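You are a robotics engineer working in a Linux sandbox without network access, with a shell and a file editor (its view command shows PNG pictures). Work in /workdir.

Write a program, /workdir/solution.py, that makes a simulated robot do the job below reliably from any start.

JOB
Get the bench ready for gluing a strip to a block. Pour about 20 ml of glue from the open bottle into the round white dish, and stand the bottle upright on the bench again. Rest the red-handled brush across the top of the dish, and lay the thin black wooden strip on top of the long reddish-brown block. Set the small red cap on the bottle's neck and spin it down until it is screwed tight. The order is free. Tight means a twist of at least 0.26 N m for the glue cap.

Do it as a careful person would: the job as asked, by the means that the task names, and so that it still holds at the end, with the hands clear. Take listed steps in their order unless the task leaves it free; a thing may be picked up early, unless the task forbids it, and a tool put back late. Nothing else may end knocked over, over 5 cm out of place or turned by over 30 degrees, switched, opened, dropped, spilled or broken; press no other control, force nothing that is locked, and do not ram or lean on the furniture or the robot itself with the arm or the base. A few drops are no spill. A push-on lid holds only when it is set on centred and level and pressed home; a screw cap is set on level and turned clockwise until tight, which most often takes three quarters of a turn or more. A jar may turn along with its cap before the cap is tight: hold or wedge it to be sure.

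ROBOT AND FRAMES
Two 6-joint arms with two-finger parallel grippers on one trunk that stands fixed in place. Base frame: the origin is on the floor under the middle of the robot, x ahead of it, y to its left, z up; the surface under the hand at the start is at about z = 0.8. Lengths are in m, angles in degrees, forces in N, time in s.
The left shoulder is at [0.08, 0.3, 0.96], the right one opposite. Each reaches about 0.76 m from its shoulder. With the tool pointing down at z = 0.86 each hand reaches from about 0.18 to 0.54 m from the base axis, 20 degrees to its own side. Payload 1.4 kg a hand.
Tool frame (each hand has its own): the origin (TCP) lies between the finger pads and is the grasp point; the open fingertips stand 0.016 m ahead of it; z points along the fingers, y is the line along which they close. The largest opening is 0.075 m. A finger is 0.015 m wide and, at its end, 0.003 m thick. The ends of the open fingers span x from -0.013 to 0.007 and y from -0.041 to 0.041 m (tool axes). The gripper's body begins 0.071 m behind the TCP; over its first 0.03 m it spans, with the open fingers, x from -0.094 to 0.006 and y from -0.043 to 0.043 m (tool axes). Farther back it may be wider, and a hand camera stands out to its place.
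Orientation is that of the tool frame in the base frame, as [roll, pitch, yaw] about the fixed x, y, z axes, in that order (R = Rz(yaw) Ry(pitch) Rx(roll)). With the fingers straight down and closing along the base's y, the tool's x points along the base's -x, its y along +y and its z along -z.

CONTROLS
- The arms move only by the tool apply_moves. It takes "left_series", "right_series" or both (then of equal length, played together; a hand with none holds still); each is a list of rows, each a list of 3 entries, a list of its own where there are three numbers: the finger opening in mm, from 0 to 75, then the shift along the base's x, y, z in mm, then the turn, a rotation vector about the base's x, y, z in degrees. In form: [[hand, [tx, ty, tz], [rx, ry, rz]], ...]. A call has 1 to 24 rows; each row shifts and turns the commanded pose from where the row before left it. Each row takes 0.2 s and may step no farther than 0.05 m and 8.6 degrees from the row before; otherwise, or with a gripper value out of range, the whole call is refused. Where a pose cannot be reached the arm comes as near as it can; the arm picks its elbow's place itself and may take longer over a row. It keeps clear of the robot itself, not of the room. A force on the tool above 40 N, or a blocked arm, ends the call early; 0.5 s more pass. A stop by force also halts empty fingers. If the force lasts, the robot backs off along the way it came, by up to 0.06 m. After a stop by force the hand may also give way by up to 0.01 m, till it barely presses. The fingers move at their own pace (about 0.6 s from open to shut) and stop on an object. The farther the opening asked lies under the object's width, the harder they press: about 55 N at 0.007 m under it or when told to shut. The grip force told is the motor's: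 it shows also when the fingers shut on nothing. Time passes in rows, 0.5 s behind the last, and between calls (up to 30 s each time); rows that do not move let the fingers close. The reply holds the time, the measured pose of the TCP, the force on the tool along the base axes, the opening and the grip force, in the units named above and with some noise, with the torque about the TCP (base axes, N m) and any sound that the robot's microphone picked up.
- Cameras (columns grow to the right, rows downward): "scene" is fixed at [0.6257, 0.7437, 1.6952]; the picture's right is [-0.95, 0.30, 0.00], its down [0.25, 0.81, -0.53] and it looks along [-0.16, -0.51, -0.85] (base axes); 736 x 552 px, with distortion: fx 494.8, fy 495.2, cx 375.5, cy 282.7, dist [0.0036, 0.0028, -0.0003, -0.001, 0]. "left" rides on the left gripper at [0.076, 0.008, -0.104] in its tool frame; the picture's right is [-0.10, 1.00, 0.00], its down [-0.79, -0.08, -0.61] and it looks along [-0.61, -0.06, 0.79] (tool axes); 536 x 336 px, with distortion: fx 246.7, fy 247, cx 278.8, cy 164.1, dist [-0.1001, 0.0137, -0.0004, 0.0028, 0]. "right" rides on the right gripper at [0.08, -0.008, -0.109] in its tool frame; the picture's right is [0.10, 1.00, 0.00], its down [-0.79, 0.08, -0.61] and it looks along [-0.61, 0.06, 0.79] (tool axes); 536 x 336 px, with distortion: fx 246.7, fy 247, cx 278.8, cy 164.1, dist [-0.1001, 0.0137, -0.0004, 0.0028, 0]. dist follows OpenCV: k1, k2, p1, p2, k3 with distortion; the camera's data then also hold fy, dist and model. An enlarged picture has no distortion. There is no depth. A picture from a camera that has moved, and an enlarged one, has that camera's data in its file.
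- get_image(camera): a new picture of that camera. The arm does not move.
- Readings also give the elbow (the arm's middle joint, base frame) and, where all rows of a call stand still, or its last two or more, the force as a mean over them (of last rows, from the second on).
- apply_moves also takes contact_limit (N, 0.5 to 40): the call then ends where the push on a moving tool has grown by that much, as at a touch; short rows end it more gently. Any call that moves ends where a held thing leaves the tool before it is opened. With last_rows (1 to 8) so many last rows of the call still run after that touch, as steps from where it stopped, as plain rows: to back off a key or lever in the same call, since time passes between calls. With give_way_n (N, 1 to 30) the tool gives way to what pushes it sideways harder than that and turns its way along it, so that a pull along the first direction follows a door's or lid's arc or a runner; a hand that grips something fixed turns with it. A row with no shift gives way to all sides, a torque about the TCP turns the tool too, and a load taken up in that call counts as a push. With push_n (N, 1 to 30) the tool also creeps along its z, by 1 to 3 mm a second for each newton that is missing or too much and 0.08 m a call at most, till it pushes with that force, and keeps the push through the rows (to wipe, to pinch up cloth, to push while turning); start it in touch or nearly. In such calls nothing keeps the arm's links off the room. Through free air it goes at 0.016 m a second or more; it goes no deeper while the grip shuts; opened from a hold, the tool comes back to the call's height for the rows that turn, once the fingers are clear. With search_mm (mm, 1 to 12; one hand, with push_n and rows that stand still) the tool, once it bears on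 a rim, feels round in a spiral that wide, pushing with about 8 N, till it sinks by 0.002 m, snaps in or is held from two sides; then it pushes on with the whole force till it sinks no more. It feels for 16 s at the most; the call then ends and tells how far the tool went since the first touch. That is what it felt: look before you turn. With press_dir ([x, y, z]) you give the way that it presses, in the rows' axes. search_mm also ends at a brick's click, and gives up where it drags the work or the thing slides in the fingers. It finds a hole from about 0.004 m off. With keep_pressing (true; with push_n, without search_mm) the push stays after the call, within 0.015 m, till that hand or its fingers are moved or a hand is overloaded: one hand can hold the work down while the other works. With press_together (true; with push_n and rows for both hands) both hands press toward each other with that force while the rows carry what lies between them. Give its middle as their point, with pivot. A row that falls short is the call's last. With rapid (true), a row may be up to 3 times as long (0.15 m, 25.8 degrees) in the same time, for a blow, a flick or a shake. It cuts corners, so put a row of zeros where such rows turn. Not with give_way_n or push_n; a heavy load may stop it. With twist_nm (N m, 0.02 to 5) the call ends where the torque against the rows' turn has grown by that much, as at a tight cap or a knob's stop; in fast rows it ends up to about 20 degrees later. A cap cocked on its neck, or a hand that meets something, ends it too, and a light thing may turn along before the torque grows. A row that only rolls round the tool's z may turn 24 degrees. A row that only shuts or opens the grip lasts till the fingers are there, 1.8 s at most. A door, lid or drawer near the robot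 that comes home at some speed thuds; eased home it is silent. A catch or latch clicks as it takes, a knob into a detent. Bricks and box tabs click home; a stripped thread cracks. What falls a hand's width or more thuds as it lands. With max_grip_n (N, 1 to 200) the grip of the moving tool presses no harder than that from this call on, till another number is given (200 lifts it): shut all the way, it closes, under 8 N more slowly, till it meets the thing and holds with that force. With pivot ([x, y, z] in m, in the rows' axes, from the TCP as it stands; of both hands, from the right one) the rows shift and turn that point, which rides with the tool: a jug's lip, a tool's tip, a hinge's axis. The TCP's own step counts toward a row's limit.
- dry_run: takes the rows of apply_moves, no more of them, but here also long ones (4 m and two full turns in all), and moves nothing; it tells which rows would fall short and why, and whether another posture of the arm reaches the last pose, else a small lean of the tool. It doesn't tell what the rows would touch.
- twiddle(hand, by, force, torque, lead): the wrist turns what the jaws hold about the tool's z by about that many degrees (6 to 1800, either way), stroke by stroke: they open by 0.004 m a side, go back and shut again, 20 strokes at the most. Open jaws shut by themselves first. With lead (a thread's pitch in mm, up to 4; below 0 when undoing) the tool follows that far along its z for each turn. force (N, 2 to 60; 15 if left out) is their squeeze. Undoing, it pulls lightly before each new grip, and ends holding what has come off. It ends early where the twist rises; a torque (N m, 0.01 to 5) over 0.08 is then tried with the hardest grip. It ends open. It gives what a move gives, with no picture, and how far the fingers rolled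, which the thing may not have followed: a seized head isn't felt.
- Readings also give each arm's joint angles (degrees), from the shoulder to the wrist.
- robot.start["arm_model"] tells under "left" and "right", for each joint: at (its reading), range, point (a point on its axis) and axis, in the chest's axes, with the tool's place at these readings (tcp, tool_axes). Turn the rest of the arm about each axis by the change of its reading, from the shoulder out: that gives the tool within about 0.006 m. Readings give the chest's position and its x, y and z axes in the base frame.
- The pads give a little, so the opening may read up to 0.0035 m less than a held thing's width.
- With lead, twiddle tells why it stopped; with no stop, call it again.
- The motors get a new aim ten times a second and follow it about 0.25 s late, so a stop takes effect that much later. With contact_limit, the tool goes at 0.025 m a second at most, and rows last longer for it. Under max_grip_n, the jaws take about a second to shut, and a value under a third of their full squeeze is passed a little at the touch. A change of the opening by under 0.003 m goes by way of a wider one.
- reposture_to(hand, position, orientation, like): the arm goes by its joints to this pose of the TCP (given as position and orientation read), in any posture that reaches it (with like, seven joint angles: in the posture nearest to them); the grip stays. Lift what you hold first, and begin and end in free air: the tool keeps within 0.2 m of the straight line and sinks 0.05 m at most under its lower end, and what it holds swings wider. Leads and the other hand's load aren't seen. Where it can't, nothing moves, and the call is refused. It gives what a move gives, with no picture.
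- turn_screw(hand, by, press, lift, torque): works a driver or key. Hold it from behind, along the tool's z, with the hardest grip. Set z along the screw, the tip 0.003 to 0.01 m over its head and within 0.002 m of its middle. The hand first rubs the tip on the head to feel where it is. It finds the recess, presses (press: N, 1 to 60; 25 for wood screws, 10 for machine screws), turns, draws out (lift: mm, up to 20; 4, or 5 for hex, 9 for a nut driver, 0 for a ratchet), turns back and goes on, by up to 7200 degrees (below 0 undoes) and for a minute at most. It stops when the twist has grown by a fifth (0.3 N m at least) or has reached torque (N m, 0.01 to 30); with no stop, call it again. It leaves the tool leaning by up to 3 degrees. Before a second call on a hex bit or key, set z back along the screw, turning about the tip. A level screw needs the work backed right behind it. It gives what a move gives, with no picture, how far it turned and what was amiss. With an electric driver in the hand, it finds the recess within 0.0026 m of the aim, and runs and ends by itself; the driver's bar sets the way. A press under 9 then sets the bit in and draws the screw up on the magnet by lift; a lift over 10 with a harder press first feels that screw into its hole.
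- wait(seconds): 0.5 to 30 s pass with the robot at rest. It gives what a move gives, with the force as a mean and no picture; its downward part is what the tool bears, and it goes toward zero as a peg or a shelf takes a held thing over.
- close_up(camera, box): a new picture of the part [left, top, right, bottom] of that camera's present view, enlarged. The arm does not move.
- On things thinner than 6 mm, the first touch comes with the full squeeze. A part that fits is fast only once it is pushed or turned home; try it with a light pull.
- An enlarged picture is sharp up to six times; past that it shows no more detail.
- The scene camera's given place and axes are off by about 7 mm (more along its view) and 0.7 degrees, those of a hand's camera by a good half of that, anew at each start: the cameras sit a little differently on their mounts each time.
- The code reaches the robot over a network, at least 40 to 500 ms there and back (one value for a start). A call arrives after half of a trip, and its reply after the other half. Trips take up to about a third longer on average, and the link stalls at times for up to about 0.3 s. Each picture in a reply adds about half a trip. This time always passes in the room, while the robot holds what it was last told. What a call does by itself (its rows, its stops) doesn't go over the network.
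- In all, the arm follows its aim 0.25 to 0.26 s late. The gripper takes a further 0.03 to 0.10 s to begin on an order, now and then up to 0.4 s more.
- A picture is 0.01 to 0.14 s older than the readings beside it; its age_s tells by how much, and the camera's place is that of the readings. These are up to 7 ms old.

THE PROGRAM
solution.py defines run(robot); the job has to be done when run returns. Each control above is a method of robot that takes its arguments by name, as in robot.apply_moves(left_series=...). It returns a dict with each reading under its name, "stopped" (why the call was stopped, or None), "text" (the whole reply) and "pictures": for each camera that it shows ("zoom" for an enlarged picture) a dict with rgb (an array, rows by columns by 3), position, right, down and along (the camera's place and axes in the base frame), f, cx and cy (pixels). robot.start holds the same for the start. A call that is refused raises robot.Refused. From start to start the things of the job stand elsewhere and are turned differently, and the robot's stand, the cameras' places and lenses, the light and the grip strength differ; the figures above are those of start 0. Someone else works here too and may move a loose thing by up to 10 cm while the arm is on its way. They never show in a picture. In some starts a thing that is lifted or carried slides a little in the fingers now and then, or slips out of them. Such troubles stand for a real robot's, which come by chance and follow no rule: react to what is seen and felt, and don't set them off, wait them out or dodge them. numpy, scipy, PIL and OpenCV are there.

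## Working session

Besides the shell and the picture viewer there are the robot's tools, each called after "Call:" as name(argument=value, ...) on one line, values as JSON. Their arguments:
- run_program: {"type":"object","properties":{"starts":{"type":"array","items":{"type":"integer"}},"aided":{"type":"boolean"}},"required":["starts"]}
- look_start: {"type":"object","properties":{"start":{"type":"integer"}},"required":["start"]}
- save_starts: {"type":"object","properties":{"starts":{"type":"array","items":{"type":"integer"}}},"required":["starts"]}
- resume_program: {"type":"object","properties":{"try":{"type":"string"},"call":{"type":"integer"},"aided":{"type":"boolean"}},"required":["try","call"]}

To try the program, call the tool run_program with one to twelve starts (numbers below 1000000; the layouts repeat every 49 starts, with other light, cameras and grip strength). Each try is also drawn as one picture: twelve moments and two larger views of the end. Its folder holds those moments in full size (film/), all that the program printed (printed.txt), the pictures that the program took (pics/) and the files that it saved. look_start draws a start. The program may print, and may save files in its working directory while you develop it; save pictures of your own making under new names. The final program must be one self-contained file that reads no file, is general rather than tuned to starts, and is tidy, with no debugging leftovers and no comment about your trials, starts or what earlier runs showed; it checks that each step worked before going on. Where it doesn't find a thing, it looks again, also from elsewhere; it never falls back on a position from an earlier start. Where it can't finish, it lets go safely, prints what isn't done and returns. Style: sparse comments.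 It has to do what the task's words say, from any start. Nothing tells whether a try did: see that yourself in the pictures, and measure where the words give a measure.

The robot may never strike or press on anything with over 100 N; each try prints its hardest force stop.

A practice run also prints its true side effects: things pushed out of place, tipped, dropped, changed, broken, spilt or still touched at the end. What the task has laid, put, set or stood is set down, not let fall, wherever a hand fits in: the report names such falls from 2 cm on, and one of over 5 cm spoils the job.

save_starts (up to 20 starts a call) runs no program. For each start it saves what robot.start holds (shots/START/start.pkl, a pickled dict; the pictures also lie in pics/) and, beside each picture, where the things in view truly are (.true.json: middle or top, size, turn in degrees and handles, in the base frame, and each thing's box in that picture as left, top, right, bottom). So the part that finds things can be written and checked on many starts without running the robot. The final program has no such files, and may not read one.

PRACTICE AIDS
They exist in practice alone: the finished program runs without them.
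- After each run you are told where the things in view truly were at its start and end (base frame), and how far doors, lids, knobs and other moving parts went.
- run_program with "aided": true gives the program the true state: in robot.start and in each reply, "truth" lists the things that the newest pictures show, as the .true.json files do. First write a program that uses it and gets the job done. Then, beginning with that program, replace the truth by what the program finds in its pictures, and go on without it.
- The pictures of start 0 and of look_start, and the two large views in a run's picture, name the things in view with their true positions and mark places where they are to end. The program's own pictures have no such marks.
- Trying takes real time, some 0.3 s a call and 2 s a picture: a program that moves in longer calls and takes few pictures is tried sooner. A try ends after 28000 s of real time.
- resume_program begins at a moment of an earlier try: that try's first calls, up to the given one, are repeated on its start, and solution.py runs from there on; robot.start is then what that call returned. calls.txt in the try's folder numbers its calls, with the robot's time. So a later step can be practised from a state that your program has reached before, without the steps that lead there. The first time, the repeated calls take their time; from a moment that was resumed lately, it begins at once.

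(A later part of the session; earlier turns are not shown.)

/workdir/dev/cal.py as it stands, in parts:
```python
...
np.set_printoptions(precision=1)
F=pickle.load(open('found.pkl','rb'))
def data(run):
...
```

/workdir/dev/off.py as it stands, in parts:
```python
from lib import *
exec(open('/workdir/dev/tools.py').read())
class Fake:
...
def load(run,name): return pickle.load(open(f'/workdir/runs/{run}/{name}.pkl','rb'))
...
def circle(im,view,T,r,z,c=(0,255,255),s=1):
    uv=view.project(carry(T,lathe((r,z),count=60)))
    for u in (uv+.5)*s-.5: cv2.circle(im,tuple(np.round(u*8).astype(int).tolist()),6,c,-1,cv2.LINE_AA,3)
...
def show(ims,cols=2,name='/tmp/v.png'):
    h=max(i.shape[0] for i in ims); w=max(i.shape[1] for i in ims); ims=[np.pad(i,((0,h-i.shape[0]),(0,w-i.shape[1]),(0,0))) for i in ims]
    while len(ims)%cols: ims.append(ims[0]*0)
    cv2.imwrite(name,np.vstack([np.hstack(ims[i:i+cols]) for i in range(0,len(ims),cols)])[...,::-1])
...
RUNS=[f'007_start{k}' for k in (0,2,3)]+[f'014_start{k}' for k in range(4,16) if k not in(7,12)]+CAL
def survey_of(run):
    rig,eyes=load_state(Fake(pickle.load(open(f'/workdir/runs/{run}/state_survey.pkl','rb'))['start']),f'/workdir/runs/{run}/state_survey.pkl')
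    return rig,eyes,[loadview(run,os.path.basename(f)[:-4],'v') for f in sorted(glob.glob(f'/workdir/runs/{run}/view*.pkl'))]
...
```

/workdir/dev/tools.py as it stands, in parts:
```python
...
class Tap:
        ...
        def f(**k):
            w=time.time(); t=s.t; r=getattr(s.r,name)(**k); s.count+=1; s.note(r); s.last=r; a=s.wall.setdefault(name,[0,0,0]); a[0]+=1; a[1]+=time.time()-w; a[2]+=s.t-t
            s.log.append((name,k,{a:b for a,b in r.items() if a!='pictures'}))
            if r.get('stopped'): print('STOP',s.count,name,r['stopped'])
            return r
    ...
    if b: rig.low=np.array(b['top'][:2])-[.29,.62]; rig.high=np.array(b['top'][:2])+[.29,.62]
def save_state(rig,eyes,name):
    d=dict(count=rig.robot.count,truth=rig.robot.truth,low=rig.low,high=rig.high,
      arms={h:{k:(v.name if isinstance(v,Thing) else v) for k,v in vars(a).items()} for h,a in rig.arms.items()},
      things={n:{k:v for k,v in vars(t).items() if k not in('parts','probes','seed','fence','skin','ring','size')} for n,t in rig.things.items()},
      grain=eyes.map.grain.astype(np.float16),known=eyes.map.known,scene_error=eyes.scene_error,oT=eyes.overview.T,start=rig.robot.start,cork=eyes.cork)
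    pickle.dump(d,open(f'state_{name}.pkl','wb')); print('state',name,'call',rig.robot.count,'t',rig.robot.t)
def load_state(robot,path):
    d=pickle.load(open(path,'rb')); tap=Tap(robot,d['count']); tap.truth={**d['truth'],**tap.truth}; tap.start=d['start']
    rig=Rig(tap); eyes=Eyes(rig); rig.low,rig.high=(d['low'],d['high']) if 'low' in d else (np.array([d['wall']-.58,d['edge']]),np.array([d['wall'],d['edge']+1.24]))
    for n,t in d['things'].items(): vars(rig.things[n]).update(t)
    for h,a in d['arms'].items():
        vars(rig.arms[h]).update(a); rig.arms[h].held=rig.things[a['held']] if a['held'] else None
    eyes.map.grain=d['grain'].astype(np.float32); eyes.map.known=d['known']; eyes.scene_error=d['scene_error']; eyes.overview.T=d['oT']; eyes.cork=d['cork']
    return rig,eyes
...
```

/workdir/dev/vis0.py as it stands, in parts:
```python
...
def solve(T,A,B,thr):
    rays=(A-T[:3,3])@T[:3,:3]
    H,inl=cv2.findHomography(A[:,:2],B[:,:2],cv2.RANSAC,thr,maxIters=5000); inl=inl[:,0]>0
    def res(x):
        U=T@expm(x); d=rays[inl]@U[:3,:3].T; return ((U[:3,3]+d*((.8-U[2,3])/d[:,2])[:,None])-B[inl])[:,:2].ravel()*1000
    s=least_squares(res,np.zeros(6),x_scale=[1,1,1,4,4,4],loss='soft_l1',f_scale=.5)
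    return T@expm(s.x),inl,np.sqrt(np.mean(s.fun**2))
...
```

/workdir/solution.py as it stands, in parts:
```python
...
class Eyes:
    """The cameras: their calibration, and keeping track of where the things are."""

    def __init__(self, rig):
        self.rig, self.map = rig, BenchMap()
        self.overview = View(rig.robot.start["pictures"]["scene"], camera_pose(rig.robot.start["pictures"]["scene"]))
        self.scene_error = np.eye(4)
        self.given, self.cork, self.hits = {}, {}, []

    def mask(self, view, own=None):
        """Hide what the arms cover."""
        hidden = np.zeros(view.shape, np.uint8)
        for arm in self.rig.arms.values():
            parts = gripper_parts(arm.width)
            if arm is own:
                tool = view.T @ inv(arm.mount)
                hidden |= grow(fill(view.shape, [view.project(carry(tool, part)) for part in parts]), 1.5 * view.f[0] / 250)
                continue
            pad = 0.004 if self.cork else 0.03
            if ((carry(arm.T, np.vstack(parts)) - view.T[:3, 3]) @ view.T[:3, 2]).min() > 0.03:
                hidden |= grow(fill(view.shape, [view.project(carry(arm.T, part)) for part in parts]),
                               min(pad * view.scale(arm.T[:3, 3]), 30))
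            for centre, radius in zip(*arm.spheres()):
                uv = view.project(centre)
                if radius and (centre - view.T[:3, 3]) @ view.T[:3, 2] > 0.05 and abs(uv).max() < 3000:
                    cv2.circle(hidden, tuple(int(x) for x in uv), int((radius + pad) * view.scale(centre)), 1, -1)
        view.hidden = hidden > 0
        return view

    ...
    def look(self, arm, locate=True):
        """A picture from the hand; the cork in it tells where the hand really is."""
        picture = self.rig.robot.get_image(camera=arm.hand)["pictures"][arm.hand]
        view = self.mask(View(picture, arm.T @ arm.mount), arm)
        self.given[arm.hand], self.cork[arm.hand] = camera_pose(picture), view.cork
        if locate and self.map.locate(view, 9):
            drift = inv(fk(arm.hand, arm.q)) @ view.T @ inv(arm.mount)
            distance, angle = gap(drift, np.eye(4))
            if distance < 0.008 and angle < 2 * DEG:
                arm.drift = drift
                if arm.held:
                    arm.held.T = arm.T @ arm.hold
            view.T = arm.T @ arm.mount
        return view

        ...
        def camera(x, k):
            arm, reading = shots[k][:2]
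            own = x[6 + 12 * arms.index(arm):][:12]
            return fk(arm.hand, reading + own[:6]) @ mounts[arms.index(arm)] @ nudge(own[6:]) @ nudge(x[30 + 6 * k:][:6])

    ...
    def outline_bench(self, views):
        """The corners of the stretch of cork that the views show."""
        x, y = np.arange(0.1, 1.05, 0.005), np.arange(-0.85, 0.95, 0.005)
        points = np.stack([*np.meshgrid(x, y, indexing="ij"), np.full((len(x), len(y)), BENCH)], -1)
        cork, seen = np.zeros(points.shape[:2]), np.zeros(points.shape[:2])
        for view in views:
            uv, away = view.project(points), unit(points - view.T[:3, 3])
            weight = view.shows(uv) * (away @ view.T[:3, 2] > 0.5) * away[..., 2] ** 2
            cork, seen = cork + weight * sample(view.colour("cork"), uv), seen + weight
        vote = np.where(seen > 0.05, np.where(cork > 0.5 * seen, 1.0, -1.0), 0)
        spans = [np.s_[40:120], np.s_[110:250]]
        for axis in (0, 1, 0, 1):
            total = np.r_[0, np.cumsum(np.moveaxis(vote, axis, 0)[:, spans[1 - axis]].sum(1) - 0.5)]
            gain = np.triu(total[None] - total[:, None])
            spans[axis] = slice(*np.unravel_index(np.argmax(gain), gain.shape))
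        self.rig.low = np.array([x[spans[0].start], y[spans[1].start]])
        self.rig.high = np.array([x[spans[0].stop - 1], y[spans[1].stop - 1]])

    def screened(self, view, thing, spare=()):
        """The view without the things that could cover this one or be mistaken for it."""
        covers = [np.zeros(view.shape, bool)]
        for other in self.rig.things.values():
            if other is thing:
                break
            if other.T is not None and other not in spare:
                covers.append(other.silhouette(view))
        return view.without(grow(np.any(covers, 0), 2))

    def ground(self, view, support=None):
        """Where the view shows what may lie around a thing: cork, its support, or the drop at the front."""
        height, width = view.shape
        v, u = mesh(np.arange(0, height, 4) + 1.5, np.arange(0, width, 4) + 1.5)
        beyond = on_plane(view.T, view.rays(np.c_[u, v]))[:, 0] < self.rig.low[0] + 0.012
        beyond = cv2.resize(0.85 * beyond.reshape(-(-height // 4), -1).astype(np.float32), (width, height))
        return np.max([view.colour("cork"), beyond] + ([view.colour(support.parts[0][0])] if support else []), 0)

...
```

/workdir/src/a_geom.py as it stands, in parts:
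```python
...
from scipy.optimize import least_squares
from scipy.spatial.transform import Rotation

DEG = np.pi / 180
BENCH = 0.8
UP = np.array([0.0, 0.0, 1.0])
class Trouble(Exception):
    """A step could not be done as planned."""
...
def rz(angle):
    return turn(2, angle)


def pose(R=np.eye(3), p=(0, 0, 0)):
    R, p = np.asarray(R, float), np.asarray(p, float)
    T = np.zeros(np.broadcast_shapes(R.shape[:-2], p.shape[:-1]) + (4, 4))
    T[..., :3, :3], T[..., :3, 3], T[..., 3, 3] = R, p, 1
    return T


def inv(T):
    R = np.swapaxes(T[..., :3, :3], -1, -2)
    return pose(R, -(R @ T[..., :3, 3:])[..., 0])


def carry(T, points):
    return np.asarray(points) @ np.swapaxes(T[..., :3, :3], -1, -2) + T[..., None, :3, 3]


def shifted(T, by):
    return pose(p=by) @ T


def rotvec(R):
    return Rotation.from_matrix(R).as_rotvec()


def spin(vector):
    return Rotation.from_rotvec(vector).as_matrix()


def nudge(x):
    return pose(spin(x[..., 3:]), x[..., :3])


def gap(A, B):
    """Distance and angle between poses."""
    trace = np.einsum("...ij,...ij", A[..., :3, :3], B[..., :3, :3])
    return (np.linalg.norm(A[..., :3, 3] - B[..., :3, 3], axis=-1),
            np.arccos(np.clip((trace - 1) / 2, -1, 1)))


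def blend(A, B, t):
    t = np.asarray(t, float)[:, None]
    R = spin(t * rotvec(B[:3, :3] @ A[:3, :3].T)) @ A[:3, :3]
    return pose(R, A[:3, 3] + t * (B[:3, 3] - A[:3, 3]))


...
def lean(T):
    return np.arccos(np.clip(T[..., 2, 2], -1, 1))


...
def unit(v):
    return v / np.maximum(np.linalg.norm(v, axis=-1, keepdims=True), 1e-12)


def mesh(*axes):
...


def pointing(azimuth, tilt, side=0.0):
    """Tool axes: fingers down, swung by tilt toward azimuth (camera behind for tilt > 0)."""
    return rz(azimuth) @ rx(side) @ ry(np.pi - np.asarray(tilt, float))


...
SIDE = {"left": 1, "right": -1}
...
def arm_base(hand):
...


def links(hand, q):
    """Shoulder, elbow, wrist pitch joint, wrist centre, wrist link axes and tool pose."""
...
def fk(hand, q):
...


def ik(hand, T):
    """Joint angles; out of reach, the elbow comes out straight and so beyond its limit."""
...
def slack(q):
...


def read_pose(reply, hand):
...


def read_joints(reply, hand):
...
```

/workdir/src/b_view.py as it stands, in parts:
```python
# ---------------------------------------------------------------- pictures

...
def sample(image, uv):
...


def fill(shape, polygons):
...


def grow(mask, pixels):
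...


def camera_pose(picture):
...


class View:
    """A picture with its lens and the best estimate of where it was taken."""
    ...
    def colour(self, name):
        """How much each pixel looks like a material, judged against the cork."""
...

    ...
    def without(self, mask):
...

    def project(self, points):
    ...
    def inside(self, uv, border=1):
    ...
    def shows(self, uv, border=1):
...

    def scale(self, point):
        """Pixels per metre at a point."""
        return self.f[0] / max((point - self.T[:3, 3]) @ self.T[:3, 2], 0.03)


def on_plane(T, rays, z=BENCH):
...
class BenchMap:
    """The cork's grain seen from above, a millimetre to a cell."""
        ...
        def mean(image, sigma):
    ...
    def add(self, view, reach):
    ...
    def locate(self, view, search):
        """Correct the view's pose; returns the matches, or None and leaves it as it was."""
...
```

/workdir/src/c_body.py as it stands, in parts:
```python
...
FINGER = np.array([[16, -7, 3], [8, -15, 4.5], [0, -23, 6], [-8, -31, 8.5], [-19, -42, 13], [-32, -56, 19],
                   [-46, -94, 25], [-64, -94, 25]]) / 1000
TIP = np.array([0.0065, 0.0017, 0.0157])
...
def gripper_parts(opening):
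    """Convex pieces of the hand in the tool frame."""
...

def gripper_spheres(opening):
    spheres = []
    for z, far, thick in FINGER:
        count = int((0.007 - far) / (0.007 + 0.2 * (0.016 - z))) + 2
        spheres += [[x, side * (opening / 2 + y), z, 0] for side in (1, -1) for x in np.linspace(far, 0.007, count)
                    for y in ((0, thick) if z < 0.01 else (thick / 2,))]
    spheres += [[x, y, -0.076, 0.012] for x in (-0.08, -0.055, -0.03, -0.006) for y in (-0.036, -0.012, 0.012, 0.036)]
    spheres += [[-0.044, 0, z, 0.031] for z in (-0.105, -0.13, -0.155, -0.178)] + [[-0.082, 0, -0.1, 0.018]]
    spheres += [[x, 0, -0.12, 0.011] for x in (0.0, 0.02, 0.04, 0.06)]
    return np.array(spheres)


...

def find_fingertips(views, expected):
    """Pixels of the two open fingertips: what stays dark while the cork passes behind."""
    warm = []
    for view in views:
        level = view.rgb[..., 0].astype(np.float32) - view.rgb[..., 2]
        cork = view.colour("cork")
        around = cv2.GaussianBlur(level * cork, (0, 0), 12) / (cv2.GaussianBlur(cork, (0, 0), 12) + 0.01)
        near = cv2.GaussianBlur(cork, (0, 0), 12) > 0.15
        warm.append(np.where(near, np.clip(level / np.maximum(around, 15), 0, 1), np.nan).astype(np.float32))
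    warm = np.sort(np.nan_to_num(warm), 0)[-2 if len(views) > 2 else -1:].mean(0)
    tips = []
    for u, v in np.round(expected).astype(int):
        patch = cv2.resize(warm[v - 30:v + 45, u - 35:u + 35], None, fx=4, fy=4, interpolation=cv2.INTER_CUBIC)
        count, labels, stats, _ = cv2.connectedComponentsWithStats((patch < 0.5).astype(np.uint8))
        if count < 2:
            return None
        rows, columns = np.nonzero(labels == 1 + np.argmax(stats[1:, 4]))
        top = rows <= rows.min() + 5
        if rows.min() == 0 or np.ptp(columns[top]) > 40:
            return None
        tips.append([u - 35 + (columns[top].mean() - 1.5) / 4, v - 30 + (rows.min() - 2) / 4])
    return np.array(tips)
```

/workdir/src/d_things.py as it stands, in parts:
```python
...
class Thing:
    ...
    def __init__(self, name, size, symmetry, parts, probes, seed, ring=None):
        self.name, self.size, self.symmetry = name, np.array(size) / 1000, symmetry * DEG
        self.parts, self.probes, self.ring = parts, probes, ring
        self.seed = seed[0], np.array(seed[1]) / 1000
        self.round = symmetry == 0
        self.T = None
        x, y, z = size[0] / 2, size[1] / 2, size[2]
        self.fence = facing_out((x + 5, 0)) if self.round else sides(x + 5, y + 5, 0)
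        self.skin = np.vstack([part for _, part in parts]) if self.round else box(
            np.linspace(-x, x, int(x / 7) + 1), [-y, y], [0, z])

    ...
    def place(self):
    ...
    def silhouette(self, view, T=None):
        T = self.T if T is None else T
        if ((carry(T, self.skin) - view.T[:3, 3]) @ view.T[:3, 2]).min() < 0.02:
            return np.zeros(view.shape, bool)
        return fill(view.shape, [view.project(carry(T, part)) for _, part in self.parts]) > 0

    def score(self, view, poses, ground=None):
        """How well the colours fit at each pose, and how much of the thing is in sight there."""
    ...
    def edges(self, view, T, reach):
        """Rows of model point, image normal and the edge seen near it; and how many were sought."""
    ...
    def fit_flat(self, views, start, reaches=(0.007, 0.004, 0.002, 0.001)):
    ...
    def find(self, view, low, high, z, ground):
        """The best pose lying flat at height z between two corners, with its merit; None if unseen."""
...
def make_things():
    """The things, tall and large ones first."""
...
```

```bash
cd /workdir; python - <<'E'
s=open('src/a_geom.py').read()
s=s.replace('''def pointing(''','''def solve(misfit, spread, rounds=6):
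    """Gauss-Newton for unknowns of a given spread about zero; large misfits count less in later rounds."""
    x = np.zeros(len(spread))
    for k in range(rounds):
        errors = misfit(x)
        weight = (1 + (k > 1) * (errors / 2) ** 2) ** -0.5
        slopes = np.array([misfit(x + step) - errors for step in np.diag(spread * 1e-3)]) * weight * 1e3
        x = x - spread * np.linalg.solve(slopes @ slopes.T + np.eye(len(x)), slopes @ (errors * weight) + x / spread)
    return x


def pointing(''')
open('src/a_geom.py','w').write(s)

s=open('src/c_body.py').read()
i,j=s.index('def gripper_spheres'),s.index('def find_fingertips')
s=s[:i]+'''def gripper_spheres(opening, lens):
    """Rows of centre and radius that cover the hand and its camera, the fingertips first."""
    spheres = []
    for z, far, thick in FINGER:
        count = int((0.007 - far) / (0.007 + 0.2 * (0.016 - z))) + 2
        spheres += [[x, side * (opening / 2 + y), z, 0] for side in (1, -1) for x in np.linspace(far, 0.007, count)
                    for y in ((0, thick) if z < 0.01 else (thick / 2,))]
    spheres += [[x, y, -0.076, 0.012] for x in (-0.08, -0.055, -0.03, -0.006) for y in (-0.036, -0.012, 0.012, 0.036)]
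    spheres += [[-0.044, 0, z, 0.031] for z in (-0.105, -0.13, -0.155, -0.178)] + [[-0.082, 0, -0.1, 0.018]]
    spheres += [[x, 0, -0.12, 0.011] for x in (0.0, 0.02, 0.04, 0.06)]
    return np.array(spheres + [[*(lens + [0.007, 0, -0.009]), 0.019]])


def link_spheres(hand, q):
    """Centres (per posture) and radii that cover the arm from the wrist to the shoulder."""
    shoulder, elbow, pitch, centre, W, _ = links(hand, q)
    motor = -W[..., 0]
    spheres = [(centre + 0.05 * motor, 0.035), (centre + 0.066 * motor, 0.035), ((centre + pitch) / 2, 0.036), (pitch, 0.042)]
    spheres += [(elbow + t * (pitch - elbow), 0.046) for t in (0, 0.2, 0.4, 0.6, 0.8)]
    spheres += [(shoulder + t * (elbow - shoulder), 0.045) for t in (0.66, 0.33)]
    return np.stack([centre for centre, _ in spheres], -2), [radius for _, radius in spheres]


'''+s[j:]
open('src/c_body.py','w').write(s)
E
cat > src/e_rig.py <<'E'
# ---------------------------------------------------------------- moving

PARK = np.array([15, -45, 118, 55, 0, 0]) * DEG
SURVEY = np.array([[6, 11, 105, 30, 20, -92], [2, 23, 77, 74, -2, -61], [-17, 19, 84, 60, -26, -17],
                   [-10, 25, 74, 61, 14, 29], [-18, 25, 75, 73, -14, 60]]) * DEG


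def mirrored(hand, q):
    return q * np.array([SIDE[hand], 1, 1, 1, SIDE[hand], SIDE[hand]])


def joint_path(a, b):
    return np.linspace(a, b, int(abs(b - a).max() / (1.5 * DEG)) + 2)


def pace(hand, path, speed):
    """Postures one row apart, in runs short enough for one call that each ease in and out."""
    T = fk(hand, path)
    distance, angle = gap(T[:-1], T[1:])
    cost = np.max([distance / 0.034, angle / (6 * DEG), abs(np.diff(path, axis=0)).max(1) / (7 * DEG)], 0)
    at = np.r_[0, np.cumsum(cost / speed + 1e-9)]
    calls = int(at[-1] / 20) + 1
    count = int(np.ceil(at[-1] / calls + 0.7))
    share = np.cumsum([min(k + 1, count - k, 2) for k in range(count)], dtype=float)
    return [np.array([np.interp((k + share / share[-1]) * at[-1] / calls, at, joint) for joint in path.T]).T
            for k in range(calls)]


class Arm:
    """One arm: its readings, what has been learnt about their errors, and what it holds."""

    def __init__(self, hand, start):
        self.hand = hand
        self.offset, self.base, self.drift = np.zeros(6), np.zeros(3), np.eye(4)
        self.sag, self.empty_sag = np.zeros(6), np.zeros(6)
        self.aim = read_pose(start, hand)
        self.mount = inv(self.aim) @ camera_pose(start["pictures"][hand])
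        self.opening, self.held, self.hold = 0.075, None, None
        self.update(start)

    def update(self, reply):
        self.reading = read_joints(reply, self.hand)
        self.width = reply[self.hand + "_gripper_width"]
        self.moment = np.array(reply[self.hand + "_moment"])
        self.follow()

    def follow(self):
        if self.held:
            self.held.T = self.T @ self.hold

    @property
    def q(self):
        return self.reading + self.offset

    @property
    def T(self):
        return self.tool(self.q)

    def tool(self, q):
        return shifted(fk(self.hand, q), self.base) @ self.drift

    def posture(self, T):
        return ik(self.hand, shifted(T @ inv(self.drift), -self.base))

    def line(self, A, B):
        distance, angle = gap(A, B)
        return self.posture(blend(A, B, np.linspace(0, 1, int(max(distance / 0.008, angle / (2 * DEG))) + 2)))

    def friction(self, q):
        reach = np.linalg.norm((links(self.hand, q)[3] - arm_base(self.hand))[:2])
        return np.array([0.15, np.interp(reach, [0.36, 0.52], [0.45, 0.8]), 0.33, 0.2, 0.26, 0.16]) * DEG

    def row(self, T):
        shift, twist = T[:3, 3] - self.aim[:3, 3], rotvec(T[:3, :3] @ self.aim[:3, :3].T)
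        share = 1 / max(1, np.linalg.norm(shift) / 0.049, np.linalg.norm(twist) / (8.5 * DEG))
        self.aim = pose(spin(twist * share) @ self.aim[:3, :3], self.aim[:3, 3] + shift * share)
        return [self.opening * 1000, (shift * share * 1000).tolist(), (twist * share / DEG).tolist()]

    def rows(self, postures):
        """Rows through the postures; each joint is led a little to overcome its friction."""
        last, way, rows = self.q, np.zeros(6), []
        for q in postures:
            way, last = np.clip(way + (q - last) / (0.12 * DEG), -1, 1), q
            rows.append(self.row(fk(self.hand, q - self.offset + self.sag + self.friction(q) * way)))
        return rows

    def learn(self, wanted):
        short = wanted - self.q
        self.sag = np.clip(self.sag + short - 0.5 * np.clip(short, -0.4 * DEG, 0.4 * DEG), -5 * DEG, 5 * DEG)

    def lose_aim(self):
        self.aim = fk(self.hand, self.reading + self.sag)

    def still(self, count):
        return [[self.opening * 1000, [0, 0, 0], [0, 0, 0]] for _ in range(count)]

    def spheres(self, q=None, opening=None):
        q = self.q if q is None else q
        hand = gripper_spheres(max(self.width, self.opening) if opening is None else opening, self.mount[:3, 3])
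        centres, radii = link_spheres(self.hand, q)
        return np.concatenate([carry(self.tool(q), hand[:, :3]), centres + self.base], -2), np.r_[hand[:, 3], radii]


class Rig:
    """Both arms in the room: free space, routes and moves."""

    def __init__(self, robot):
        self.robot = robot
        self.arms = {hand: Arm(hand, robot.start) for hand in SIDE}
        self.things = make_things()
        self.low = self.high = None
        self.random = np.random.default_rng(0)

    def other(self, arm):
        return self.arms["left" if arm.hand == "right" else "right"]

    def call(self, name, **arguments):
        reply = getattr(self.robot, name)(**arguments)
        for arm in self.arms.values():
            arm.update(reply)
        return reply

    def play(self, paths, speed=1.0, rest=0, touching=False):
        """Follow one path of postures for each arm."""
        runs = {arm: pace(arm.hand, path, speed) for arm, path in paths.items()}
        for k in range(max(map(len, runs.values()))):
            rows = {arm: arm.rows(run[k]) for arm, run in runs.items() if k < len(run)}
            count = min(max(map(len, rows.values())) + rest * all(k + 1 >= len(run) for run in runs.values()), 24)
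            stopped = self.call("apply_moves", **{
                arm.hand + "_series": series + arm.still(count - len(series)) for arm, series in rows.items()})["stopped"]
            for arm in rows:
                if stopped:
                    arm.lose_aim()
                elif not touching:
                    arm.learn(runs[arm][k][-1])
            if stopped:
                raise Trouble(f"a move was stopped: {stopped}")

    def slide(self, arm, T, speed=0.6, rest=0, touching=False):
        path = arm.line(arm.T, T)
        if slack(path).min() < min(slack(arm.q), 0) - 2 * DEG:
            raise Trouble("a straight move leaves the arm's reach")
        self.play({arm: path}, speed, rest, touching)

    def settle(self, arm, T, within=0.0015, tries=5):
        for _ in range(tries):
            distance, angle = gap(arm.T, T)
            if distance < within and angle < within * 10:
                break
            self.slide(arm, T, 0.5, rest=1)

    def fingers(self, arm, opening, **options):
        arm.opening = opening
        return self.call("apply_moves", **{arm.hand + "_series": arm.still(2)}, **options)

    def clearance(self, arm, q, opening=None, load=None, ignore=(), partner=True):
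        """Room above the bench and room to everything else, for each posture.

        Fingertips and load are meant to come near the bench and count as 5 mm higher.
        """
        centres, radii = arm.spheres(q, opening)
        allowance = 0.005 * (np.arange(len(radii)) < 22)
        thing, hold = load or (arm.held, arm.hold)
        if thing:
            skin = thing.skin[::len(thing.skin) // 60 + 1]
            centres = np.concatenate([centres, carry(arm.tool(q) @ hold, skin)], 1)
            radii, allowance = np.r_[radii, np.zeros(len(skin))], np.r_[allowance, np.full(len(skin), 0.005)]
        x, y, z = np.moveaxis(centres, -1, 0)
        walls = np.minimum(self.high[0] - x, np.maximum(y - self.low[1] + 0.04, z - 1.08) - 0.01)
        body = np.minimum(np.maximum(np.maximum(x - 0.16, abs(y) - 0.42), z - 0.9), np.hypot(x + 0.06, y) - 0.06)
        room = np.minimum(walls, np.where(radii > 0.044, 1, body)) - radii
        sizes = np.broadcast_to(radii, room.shape)
        low = np.nonzero(z - radii < BENCH + 0.17)
        points = centres[low]
        for other in self.things.values():
            if other.T is not None and other is not thing and other not in ignore:
                near = (abs(points - other.place) < other.size.max() + 0.06).all(1)
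                where = low[0][near], low[1][near]
                room[where] = np.minimum(room[where], other.distance(points[near]) - sizes[where])
        if partner:
            theirs, their_radii = self.other(arm).spheres(partner if np.ndim(partner) else None)
            near = np.nonzero(((centres > theirs.min(0) - 0.13) & (centres < theirs.max(0) + 0.13)).all(-1))
            if len(near[0]):
                apart = (cdist(centres[near], theirs) - their_radii).min(1)
                room[near] = np.minimum(room[near], apart - sizes[near] - 0.004)
        return (z - radii + allowance).min(1) - BENCH, np.minimum(room.min(1), 0.05)

    def passable(self, arm, path, margin, ignore=()):
        if slack(path).min() < min(1.5 * DEG, slack(path[0]), slack(path[-1])) - 0.5 * DEG:
            return False
        T = arm.tool(path)
        if arm.held and arm.held.name == "bottle":
            tilt = lean(T @ arm.hold)
            if tilt.max() > max(tilt[0], tilt[-1], 25 * DEG) + 4 * DEG:
                return False
        distance, angle = gap(T[:-1], T[1:])
        run = np.r_[0, np.cumsum(distance + 0.05 * angle)]
        for room, need in zip(self.clearance(arm, path, ignore=ignore), (0.02, margin)):
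            if (room < np.minimum(need, np.minimum(room[0] + 0.15 * run, room[-1] + 0.15 * (run[-1] - run))) - 0.002).any():
                return False
        return True

    def routes(self, arm, goal):
        """Paths to a posture, the short and low ones first."""
        start = arm.q
        A, B = arm.tool(start), arm.tool(goal)
        yield joint_path(start, goal)
        yield arm.line(A, B)
        for height, back in [(0.85, 0), (0.875, 0), (0.91, 0), (0.91, 0.05), (0.96, 0), (0.96, 0.06), (1.02, 0.04)]:
            ends = []
            for T in (A, B):
                inward = unit((arm_base(arm.hand) - T[:3, 3]) * [1, 1, 0])
                ends.append(arm.line(T, shifted(T, UP * max(height - T[2, 3], 0) + back * inward)))
            yield np.vstack([ends[0], joint_path(ends[0][-1], ends[1][-1]), ends[1][::-1]])
            yield np.vstack([ends[0], arm.line(arm.tool(ends[0][-1]), arm.tool(ends[1][-1])), ends[1][::-1]])
        for k in range(200):
            vias = []
            for T in (A, B):
                R = rz(self.random.normal(0, 0.3)) @ T[:3, :3]
                vias.append(arm.posture(pose(R, T[:3, 3] + self.random.normal([-0.03, 0, 0.06], 0.03 + k / 4000))))
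            if self.random.random() < 0.3:
                vias.insert(1, mirrored(arm.hand, SURVEY[2] + self.random.normal(0, 0.25, 6)))
            if slack(np.array(vias)).min() > 2 * DEG:
                stops = [start] + vias + [goal]
                yield np.vstack([joint_path(a, b) for a, b in zip(stops, stops[1:])])

    def travel(self, arm, goal, speed=1.0, rest=1, ignore=()):
        """Go to a pose or a posture by a free route."""
        goal = arm.posture(goal) if goal.shape == (4, 4) else goal
        for margin in (0.022, 0.008):
            for path in self.routes(arm, goal):
                if self.passable(arm, path, margin, ignore):
                    return self.play({arm: path}, speed if margin > 0.01 else min(speed, 0.5), rest)
        raise Trouble(f"no free route for the {arm.hand} arm")

    def park(self, arm):
        goal = mirrored(arm.hand, PARK)
        if abs(arm.q - goal).max() > 8 * DEG:
            self.travel(arm, goal, rest=0)
            arm.drift = np.eye(4)


E
sed -i 's/^from scipy.spatial.transform import Rotation/from scipy.spatial.distance import cdist\nfrom scipy.spatial.transform import Rotation/' src/a_geom.py
cat > src/f_eyes.py <<'E'
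# ---------------------------------------------------------------- seeing

FINGER_ENDS = np.array([TIP * [1, side, 1] + [0, side * 0.0375, 0] for side in (-1, 1)])


class Eyes:
    """The cameras: their calibration, and keeping track of where the things are."""

    def __init__(self, rig):
        self.rig, self.map = rig, BenchMap()
        picture = rig.robot.start["pictures"]["scene"]
        self.overview = View(picture, camera_pose(picture))
        self.scene_error, self.calibrated = np.eye(4), False
        self.axes = {}

    def mask(self, view, own=None):
        """Hide what the arms cover."""
        hidden = np.zeros(view.shape, np.uint8)
        pad = 0.004 if self.calibrated else 0.03
        for arm in self.rig.arms.values():
            parts = gripper_parts(arm.width)
            if arm is own:
                tool = view.T @ inv(arm.mount)
                hidden |= grow(fill(view.shape, [view.project(carry(tool, part)) for part in parts]), 1.5 * view.f[0] / 250)
                continue
            parts = [part for part in (carry(arm.T, part) for part in parts) if view.depth(part).min() > 0.02]
            hidden |= grow(fill(view.shape, [view.project(part) for part in parts]),
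                           min(pad * view.scale(arm.T[:3, 3]), 0.03 * view.f[0]))
            for centre, radius in zip(*arm.spheres()):
                uv = view.project(centre)
                if radius and view.depth(centre) > 0.05 and abs(uv).max() < 3000:
                    cv2.circle(hidden, tuple(int(x) for x in uv), int((radius + pad) * view.scale(centre)), 1, -1)
        view.hidden = hidden > 0
        return view

    def scene(self, box=None):
        """A picture from the fixed camera, or an enlarged part of it."""
        if box is None:
            picture = self.rig.robot.get_image(camera="scene")["pictures"]["scene"]
        else:
            picture = self.rig.robot.close_up(camera="scene", box=[int(x) for x in box])["pictures"]["zoom"]
        return self.mask(View(picture, self.scene_error @ camera_pose(picture), self.overview.cork))

    def look(self, arm):
        """A picture from the hand; the cork in it tells where the hand really is."""
        picture = self.rig.robot.get_image(camera=arm.hand)["pictures"][arm.hand]
        view = self.mask(View(picture, arm.T @ arm.mount), arm)
        self.axes[arm.hand] = camera_pose(picture)[:3, :3]
        if self.calibrated:
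            clear = self.screened(view)
            if self.map.locate(clear, 8) or self.map.locate(clear, 24):
                drift = arm.drift @ inv(arm.T) @ clear.T @ inv(arm.mount)
                distance, angle = gap(drift, np.eye(4))
                if distance < 0.012 and angle < 3 * DEG:
                    arm.drift, view.T, view.located = drift, clear.T, True
                    arm.follow()
                    self.map.add(clear, 0.3)
        return view

    def zoom(self, arm, view, points):
        """An enlarged picture around some points: from the hand that took the view, or from the fixed camera."""
        if arm is None:
            return self.scene(self.overview.frame(points))
        picture = self.rig.robot.close_up(camera=arm.hand, box=view.frame(points))["pictures"]["zoom"]
        T = arm.T @ arm.mount @ pose(self.axes[arm.hand].T @ camera_pose(picture)[:3, :3])
        return self.mask(View(picture, T, view.cork), arm)

    def tiles(self):
        """Enlarged pictures from the fixed camera that together cover the arms' workplace."""
        x, y = mesh(np.linspace(0.25, 0.78, 24), np.linspace(-0.52, 0.6, 48))
        uv = self.overview.project(np.c_[x, y, np.full(len(x), BENCH)])
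        uv = uv[self.overview.inside(uv)]
        size = np.array(self.overview.shape[::-1])
        step = size / np.clip(1150 / self.overview.scale(np.array([0.5, 0, BENCH])), 2, 3.6)
        views = []
        while len(uv) > 15:
            corners = np.clip(uv[::3, None] - step * [[0, 0], [0, 1], [1, 0], [1, 1]], 0, size - step).reshape(-1, 2)
            covered = (abs(uv - (corners + step / 2)[:, None]) <= step / 2 + 0.1).all(-1)
            best = np.argmax(covered @ (1 + np.linalg.norm(uv - uv.mean(0), axis=1) ** 3))
            views.append(self.scene(np.r_[corners[best], corners[best] + step]))
            uv = uv[~covered[best]]
        return views

    def calibrate(self, shots):
        """Fit the fixed camera's error, the arms' errors and the hand cameras' mounts to the cork seen."""
        arms, scene, start = list(self.rig.arms.values()), self.overview.T, self.rig.robot.start
        mounts, tips = [arm.mount for arm in arms], []
        for arm in arms:
            lens = View(start["pictures"][arm.hand], arm.mount)
            found = find_fingertips([view for owner, _, view, _ in shots if owner is arm], lens.project(FINGER_ENDS))
            tips.append(None if found is None else lens.rays(found)[:, :2])
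        per_arm = np.r_[np.array([0.5, 0.35, 0.5, 2, 2, 2.5]) * DEG, 0.003, 0.003, 0.007, [0.5 * DEG] * 3, [0.002] * 3]
        spread = np.r_[0.007, 0.007, 0.014, [0.6 * DEG] * 3, per_arm, per_arm, [0.13 * DEG] * 6 * len(shots)]
        homes = [read_joints(start, arm.hand) for arm in arms]

        def errors_of(x, k):
            """Joint offsets, the shift that leaves the first reading nearly true, and the camera's mount."""
            own, hand = x[6 + 15 * k:][:15], arms[k].hand
            return own[:6], own[12:] + (fk(hand, homes[k]) - fk(hand, homes[k] + own[:6]))[:3, 3], mounts[k] @ nudge(own[6:12])

        def cameras(x):
            known = [errors_of(x, k) for k in range(2)]
            for (arm, reading, _, _), play in zip(shots, x[36:].reshape(-1, 6)):
                offset, base, mount = known[arms.index(arm)]
                yield shifted(fk(arm.hand, reading + offset + play), base) @ mount

        def misfit(x):
            errors, fixed = [np.zeros(1)], scene @ nudge(x[:6])
            for T, (_, _, _, found) in zip(cameras(x), shots):
                if found:
                    rays, points = (a[::len(a) // 25 + 1] for a in found)
                    there = on_plane(fixed, (points - scene[:3, 3]) @ scene[:3, :3])
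                    errors.append((on_plane(T, rays) - there)[:, :2].ravel() / 0.0003)
            for k, seen in enumerate(tips):
                if seen is not None:
                    local = carry(inv(errors_of(x, k)[2]), FINGER_ENDS)
                    errors.append((local[:, :2] / local[:, 2:] - seen).ravel() / 0.0015)
            return np.concatenate(errors)

        x = solve(misfit, spread)
        self.overview.T = scene @ nudge(x[:6])
        self.scene_error, self.calibrated = self.overview.T @ inv(scene), True
        for T, (_, _, view, _) in zip(cameras(x), shots):
            view.T = T
        for k, arm in enumerate(arms):
            arm.offset, arm.base, arm.mount = errors_of(x, k)

    def survey(self):
        """Map the bench, learn the errors of the cameras and the arms, and find the things."""
        rig, arms = self.rig, list(self.rig.arms.values())
        lifts = {arm: arm.line(arm.T, shifted(arm.T, 0.1 * UP)) for arm in arms}
        rig.play({arm: np.vstack([lift, joint_path(lift[-1], mirrored(arm.hand, PARK))]) for arm, lift in lifts.items()})
        tiles = self.tiles()
        for view in tiles:
            self.map.add(view, 2.0)
        shots = []
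        for q in SURVEY:
            rig.play({arm: joint_path(arm.q, mirrored(arm.hand, q)) for arm in arms}, rest=2)
            for arm in arms:
                view = self.look(arm)
                shots.append((arm, arm.reading, view, self.map.locate(view, 60)))
        self.calibrate(shots)
        self.map = BenchMap()
        for view in tiles:
            view.T = self.scene_error @ view.T
            self.map.add(view, 2.0)
        for pair in zip(shots[::2], shots[1::2]):
            for arm, reading, _, _ in pair:
                arm.reading = reading
            for arm, _, view, _ in pair:
                self.mask(view, arm)
        views = sorted((view for _, _, view, _ in shots), key=lambda view: not view.located)
        for view in views:
            if not view.located:
                self.map.locate(view, 8)
            self.map.add(view, 0.45)
        self.outline_bench(tiles + views)
        for thing in rig.things.values():
            self.seek(thing, tiles + views)
        return tiles + views

    def outline_bench(self, views):
        """The corners of the stretch of cork that the views show."""
        x, y = np.arange(0.1, 1.05, 0.005), np.arange(-0.85, 0.95, 0.005)
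        points = np.stack([*np.meshgrid(x, y, indexing="ij"), np.full((len(x), len(y)), BENCH)], -1)
        cork, seen = np.zeros(points.shape[:2]), np.zeros(points.shape[:2])
        for view in views:
            uv, away = view.project(points), unit(points - view.T[:3, 3])
            weight = view.shows(uv) * (away @ view.T[:3, 2] > 0.5) * away[..., 2] ** 2
            cork, seen = cork + weight * sample(view.colour("cork"), uv), seen + weight
        vote = np.where(seen > 0.05, np.where(cork > 0.5 * seen, 1.0, -1.0), 0)
        spans = [np.s_[40:120], np.s_[110:250]]
        for axis in (0, 1, 0, 1):
            total = np.r_[0, np.cumsum(np.moveaxis(vote, axis, 0)[:, spans[1 - axis]].sum(1) - 0.5)]
            gain = np.triu(total[None] - total[:, None])
            spans[axis] = slice(*np.unravel_index(np.argmax(gain), gain.shape))
        self.rig.low = np.array([x[spans[0].start], y[spans[1].start]])
        self.rig.high = np.array([x[spans[0].stop - 1], y[spans[1].stop - 1]])

    def screened(self, view, thing=None):
        """The view without the things that could cover this one or be mistaken for it."""
        covers, larger = [np.zeros(view.shape, bool)], True
        for other in self.rig.things.values():
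            larger &= other is not thing
            if other.T is not None and other is not thing and (thing is None or other is not thing.support):
                if larger or other.place[2] > BENCH + 0.01:
                    covers.append(other.silhouette(view))
        return view.without(grow(np.any(covers, 0), 2))

    def ground(self, view, support=None):
        """Where the view shows what may lie around a thing: cork, its support, or the drop at the front."""
        height, width = view.shape
        v, u = mesh(np.arange(0, height, 4) + 1.5, np.arange(0, width, 4) + 1.5)
        beyond = on_plane(view.T, view.rays(np.c_[u, v]))[:, 0] < self.rig.low[0] + 0.012
        beyond = cv2.resize(0.85 * beyond.reshape(-(-height // 4), -1).astype(np.float32), (width, height))
        return np.max([view.colour("cork"), beyond] + ([view.colour(support.parts[0][0])] if support else []), 0)

    def seek(self, thing, views, within=None):
        """Find a thing lying on the bench or on its support, in all the views that show that place."""
        low, high = self.rig.low + (-0.004 if thing.name == "strip" else 0.015), self.rig.high - [0.025, 0]
        if within and thing.T is not None:
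            low, high = np.maximum(low, thing.place[:2] - within), np.minimum(high, thing.place[:2] + within)
        z = BENCH + (thing.support.size[2] if thing.support else 0)
        views = [self.screened(view, thing) for view in views]
        grounds = [self.ground(view, thing.support) for view in views]
        hits = [hit for view, ground in zip(views, grounds) if (hit := thing.find(view, low, high, z, ground))]
        tried, best = [], (0.38 if thing.name == "felt" else 0.45, None)
        for T, merit in sorted(hits, key=lambda hit: -hit[1]):
            if len(tried) < 4 and all(gap(T, other)[0] > 0.008 for other in tried):
                tried.append(T)
                showing = [k for k, view in enumerate(views) if thing.score(view, T[None])[1][0] > 0.45]
                if len(showing) > 1:
                    T, edged = thing.fit_flat([views[k] for k in showing], T, (0.004, 0.002, 0.001))
                    fit = np.mean([thing.score(views[k], T[None], grounds[k])[0] for k in showing])
                    merit = edged * np.sqrt(fit) * len(showing) ** 0.15
                if merit > best[0] and (T[:2, 3] > low - 0.004).all() and (T[:2, 3] < high + 0.01).all():
                    best = merit, T
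        if best[1] is not None:
            thing.T = best[1]
        return best[1] is not None
E
python - <<'E'
s=open('/workdir/src/b_view.py').read()
s=s.replace('''    def scale(self, point):
        """Pixels per metre at a point."""
        return self.f[0] / max((point - self.T[:3, 3]) @ self.T[:3, 2], 0.03)
''','''    def depth(self, points):
        return (points - self.T[:3, 3]) @ self.T[:3, 2]

    def scale(self, point):
        """Pixels per metre at a point."""
        return self.f[0] / max(self.depth(point), 0.03)

    def frame(self, points):
        """A box in the picture's shape that holds the points, enlarged six times at most."""
        uv, size = self.project(points), np.array(self.shape[::-1])
        half = size * np.clip((np.ptp(uv, axis=0) / size).max(), 1 / 6, 1) / 2
        middle = np.clip((uv.min(0) + uv.max(0)) / 2, half, size - half)
        return np.r_[middle - half, middle + half].round().astype(int).tolist()
''')
open('/workdir/src/b_view.py','w').write(s)
s=open('/workdir/src/d_things.py').read()
s=s.replace("        self.T = None\n","        self.T = self.support = None\n").replace("if ((carry(T, self.skin) - view.T[:3, 3]) @ view.T[:3, 2]).min() < 0.02:","if view.depth(carry(T, self.skin)).min() < 0.02:")
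open('/workdir/src/d_things.py','w').write(s)
s=open('/workdir/dev/tools.py').read()
s=s.replace(",cork=eyes.cork)",",axes=eyes.axes,job={k:v for k,v in vars(job).items() if isinstance(v,(int,float,bool,str,set,list,np.ndarray))} if job else {})").replace("def save_state(rig,eyes,name):","def save_state(rig,eyes,name,job=None):").replace("; eyes.cork=d['cork']","; eyes.calibrated=True; eyes.axes=d.get('axes',{}); rig.saved=d.get('job',{})")
s=s.replace("things={n:{k:v for k,v","things={n:{k:(v.name if isinstance(v,Thing) else v) for k,v").replace("vars(rig.things[n]).update(t)","vars(rig.things[n]).update(t); rig.things[n].support=rig.things.get(t.get('support'))")
open('/workdir/dev/tools.py','w').write(s)
E
cd dev; cat > shape.py <<'E'
from off import *
# mean outline residual (mm, outward positive) by model height / place along the thing
F=pickle.load(open('found.pkl','rb')); name=sys.argv[1]; th=make_things()[name]; R=[]
for run in RUNS:
    rig,eyes,views=survey_of(run)
    for n,t in rig.things.items(): t.T=F[run][n][0]
    t=rig.things[name]
    for v in views:
        w=eyes.screened(v,t)
        if t.T is None or t.score(w,t.T[None])[1][0]<.8 or v.scale(t.place)<900: continue
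        T,s=t.fit_flat([w],t.T,(.003,.002))
        rows,_=t.edges(w,T,.003); P=carry(T,rows[:,:3]); e=((rows[:,5:]-v.project(P))*rows[:,3:5]).sum(1)
        def d(dp): return ((v.project(carry(T,rows[:,:3]+dp*1e-3))-v.project(P))*rows[:,3:5]).sum(1)
        if th.round: R.append(np.c_[np.hypot(*rows[:,:2].T)*1000,rows[:,2]*1000,e,d(unit(rows[:,:3]*[1,1,0])),d(UP),np.full(len(e),v.scale(t.place)/1000)])
        else: R.append(np.c_[rows[:,0]*1000,rows[:,2]*1000,e,d(unit(rows[:,:3]*[0,1,0])),d(UP),np.full(len(e),v.scale(t.place)/1000),d(np.array([1.,0,0]))])
R=np.vstack(R); key=np.round(R[:,:2]/([1,6] if th.round else [10,100]))
for k in np.unique(key,axis=0):
    r=R[(key==k).all(1)]
    if len(r)<40: continue
    J=r[:,[3,4]] if th.round else r[:,[3,4,6]]
    s=least_squares(lambda x:np.r_[J@x-r[:,2],x*.7],np.zeros(J.shape[1]),loss='cauchy',f_scale=.7); print(r[:,:2].mean(0),len(r),'d',s.x,'mm',np.median(r[:,2]/r[:,5]).round(2),'mad',np.median(abs(s.fun)).round(2))
E
for n in bottle dish brush cap; do echo $n; python shape.py $n; done
```

```text
bottle
[ 11.45 113.98] 558 d [ 0.04 -1.33] mm -0.75 mad 0.55
[11.5  96.69] 52 d [0.19 0.  ] mm 0.2 mad 0.16
[ 11.5  101.99] 106 d [ 0.16 -0.  ] mm 0.15 mad 0.2
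[ 11.5  108.05] 144 d [ 0.05 -0.  ] mm -0.0 mad 0.33
[ 11.5  112.64] 76 d [ 0.07 -0.  ] mm 0.06 mad 0.45
[14.3 88. ] 1735 d [-0.53 -0.22] mm -0.37 mad 0.15
[24.4 75. ] 301 d [ 0.3  -0.37] mm 0.05 mad 0.23
[25.39  1.  ] 689 d [ 0.9  -0.12] mm 0.85 mad 0.42
[25.03 73.66] 61 d [0.24 0.09] mm 0.31 mad 0.28
[26.41  4.46] 489 d [0.33 0.75] mm 0.29 mad 0.56
[26.5  11.94] 109 d [0.61 0.  ] mm 0.58 mad 0.33
[26.5  17.89] 120 d [ 0.63 -0.  ] mm 0.64 mad 0.26
[26.5  23.79] 113 d [0.66 0.  ] mm 0.68 mad 0.27
[26.5 29.8] 126 d [0.58 0.  ] mm 0.58 mad 0.32
[26.5  35.93] 120 d [ 0.67 -0.  ] mm 0.7 mad 0.32
[26.5  42.02] 125 d [ 0.66 -0.  ] mm 0.68 mad 0.42
[26.5  48.06] 117 d [ 0.44 -0.  ] mm 0.45 mad 0.36
[26.5  54.04] 120 d [ 0.49 -0.  ] mm 0.58 mad 0.33
[26.5  60.06] 120 d [0.46 0.  ] mm 0.49 mad 0.35
[26.5 66. ] 116 d [ 0.41 -0.  ] mm 0.41 mad 0.38
[26.35 70.13] 444 d [0.21 0.02] mm 0.27 mad 0.27
dish
[30.88  0.51] 622 d [0.64 0.57] mm 0.22 mad 0.25
[32.9   4.34] 832 d [ 0.38 -0.18] mm 0.43 mad 0.27
[33.41 10.69] 57 d [ 0.32 -0.02] mm 0.32 mad 0.21
[32.87 35.  ] 700 d [ 3.53 -0.31] mm 2.24 mad 0.52
[33.6  13.52] 70 d [ 0.25 -0.01] mm 0.3 mad 0.21
[33.88 18.18] 136 d [ 0.12 -0.01] mm 0.11 mad 0.29
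[34.26 24.16] 124 d [ 0.24 -0.01] mm 0.26 mad 0.31
[34.45 29.46] 218 d [ 0.49 -1.44] mm 0.53 mad 0.3
[34.35 33.01] 1084 d [0.21 3.35] mm 1.12 mad 0.51
brush
[-79.73   8.9 ] 518 d [-0.09  0.41 -0.11] mm 0.04 mad 0.41
[-69.77   8.59] 344 d [-0.36  0.35 -1.27] mm -0.13 mad 0.52
[-59.89   8.1 ] 331 d [-0.18  0.2  -0.34] mm -0.31 mad 0.6
[-49.98   8.35] 353 d [-0.44  0.03 -0.08] mm -0.58 mad 0.61
[-39.81   8.12] 388 d [-0.74  0.24  0.03] mm -0.79 mad 0.73
[-30.04   8.14] 332 d [-1.02  0.08  0.01] mm -1.04 mad 0.66
[-20.17   8.06] 333 d [-0.98  0.04  0.01] mm -1.03 mad 0.72
[-9.91  8.91] 282 d [-0.84 -0.23  0.38] mm -1.01 mad 0.87
[0.06 8.7 ] 308 d [-1.05 -0.7  -0.  ] mm -1.43 mad 0.95
[9.94 8.4 ] 326 d [-1.19 -0.73 -0.  ] mm -1.54 mad 0.87
[19.96  8.68] 316 d [-1.08 -0.56 -0.  ] mm -1.32 mad 0.85
[29.93  7.8 ] 315 d [-0.43  0.51 -0.14] mm -0.47 mad 0.69
[40.08  7.81] 299 d [-0.38  0.26  0.01] mm -0.35 mad 0.55
[50.01  8.08] 302 d [-0.55  0.3   0.01] mm -0.44 mad 0.67
[60.02  7.98] 289 d [-0.57  0.2   0.01] mm -0.6 mad 0.71
[69.9   7.65] 296 d [-0.65  0.3   0.01] mm -0.67 mad 0.72
[81.25  8.56] 668 d [-0.85 -0.96  1.08] mm -0.15 mad 0.96
cap
[13.44 24.  ] 321 d [-0.1   0.05] mm -0.06 mad 0.15
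[14.45  0.11] 965 d [-0.17 -0.15] mm -0.11 mad 0.15
[14.5   6.04] 136 d [-0.01  0.  ] mm -0.02 mad 0.13
[14.5  11.92] 149 d [ 0. -0.] mm 0.0 mad 0.14
[14.5  17.89] 163 d [-0.07 -0.  ] mm -0.07 mad 0.2
[14.43 22.5 ] 753 d [-0.22  0.2 ] mm -0.18 mad 0.15
```

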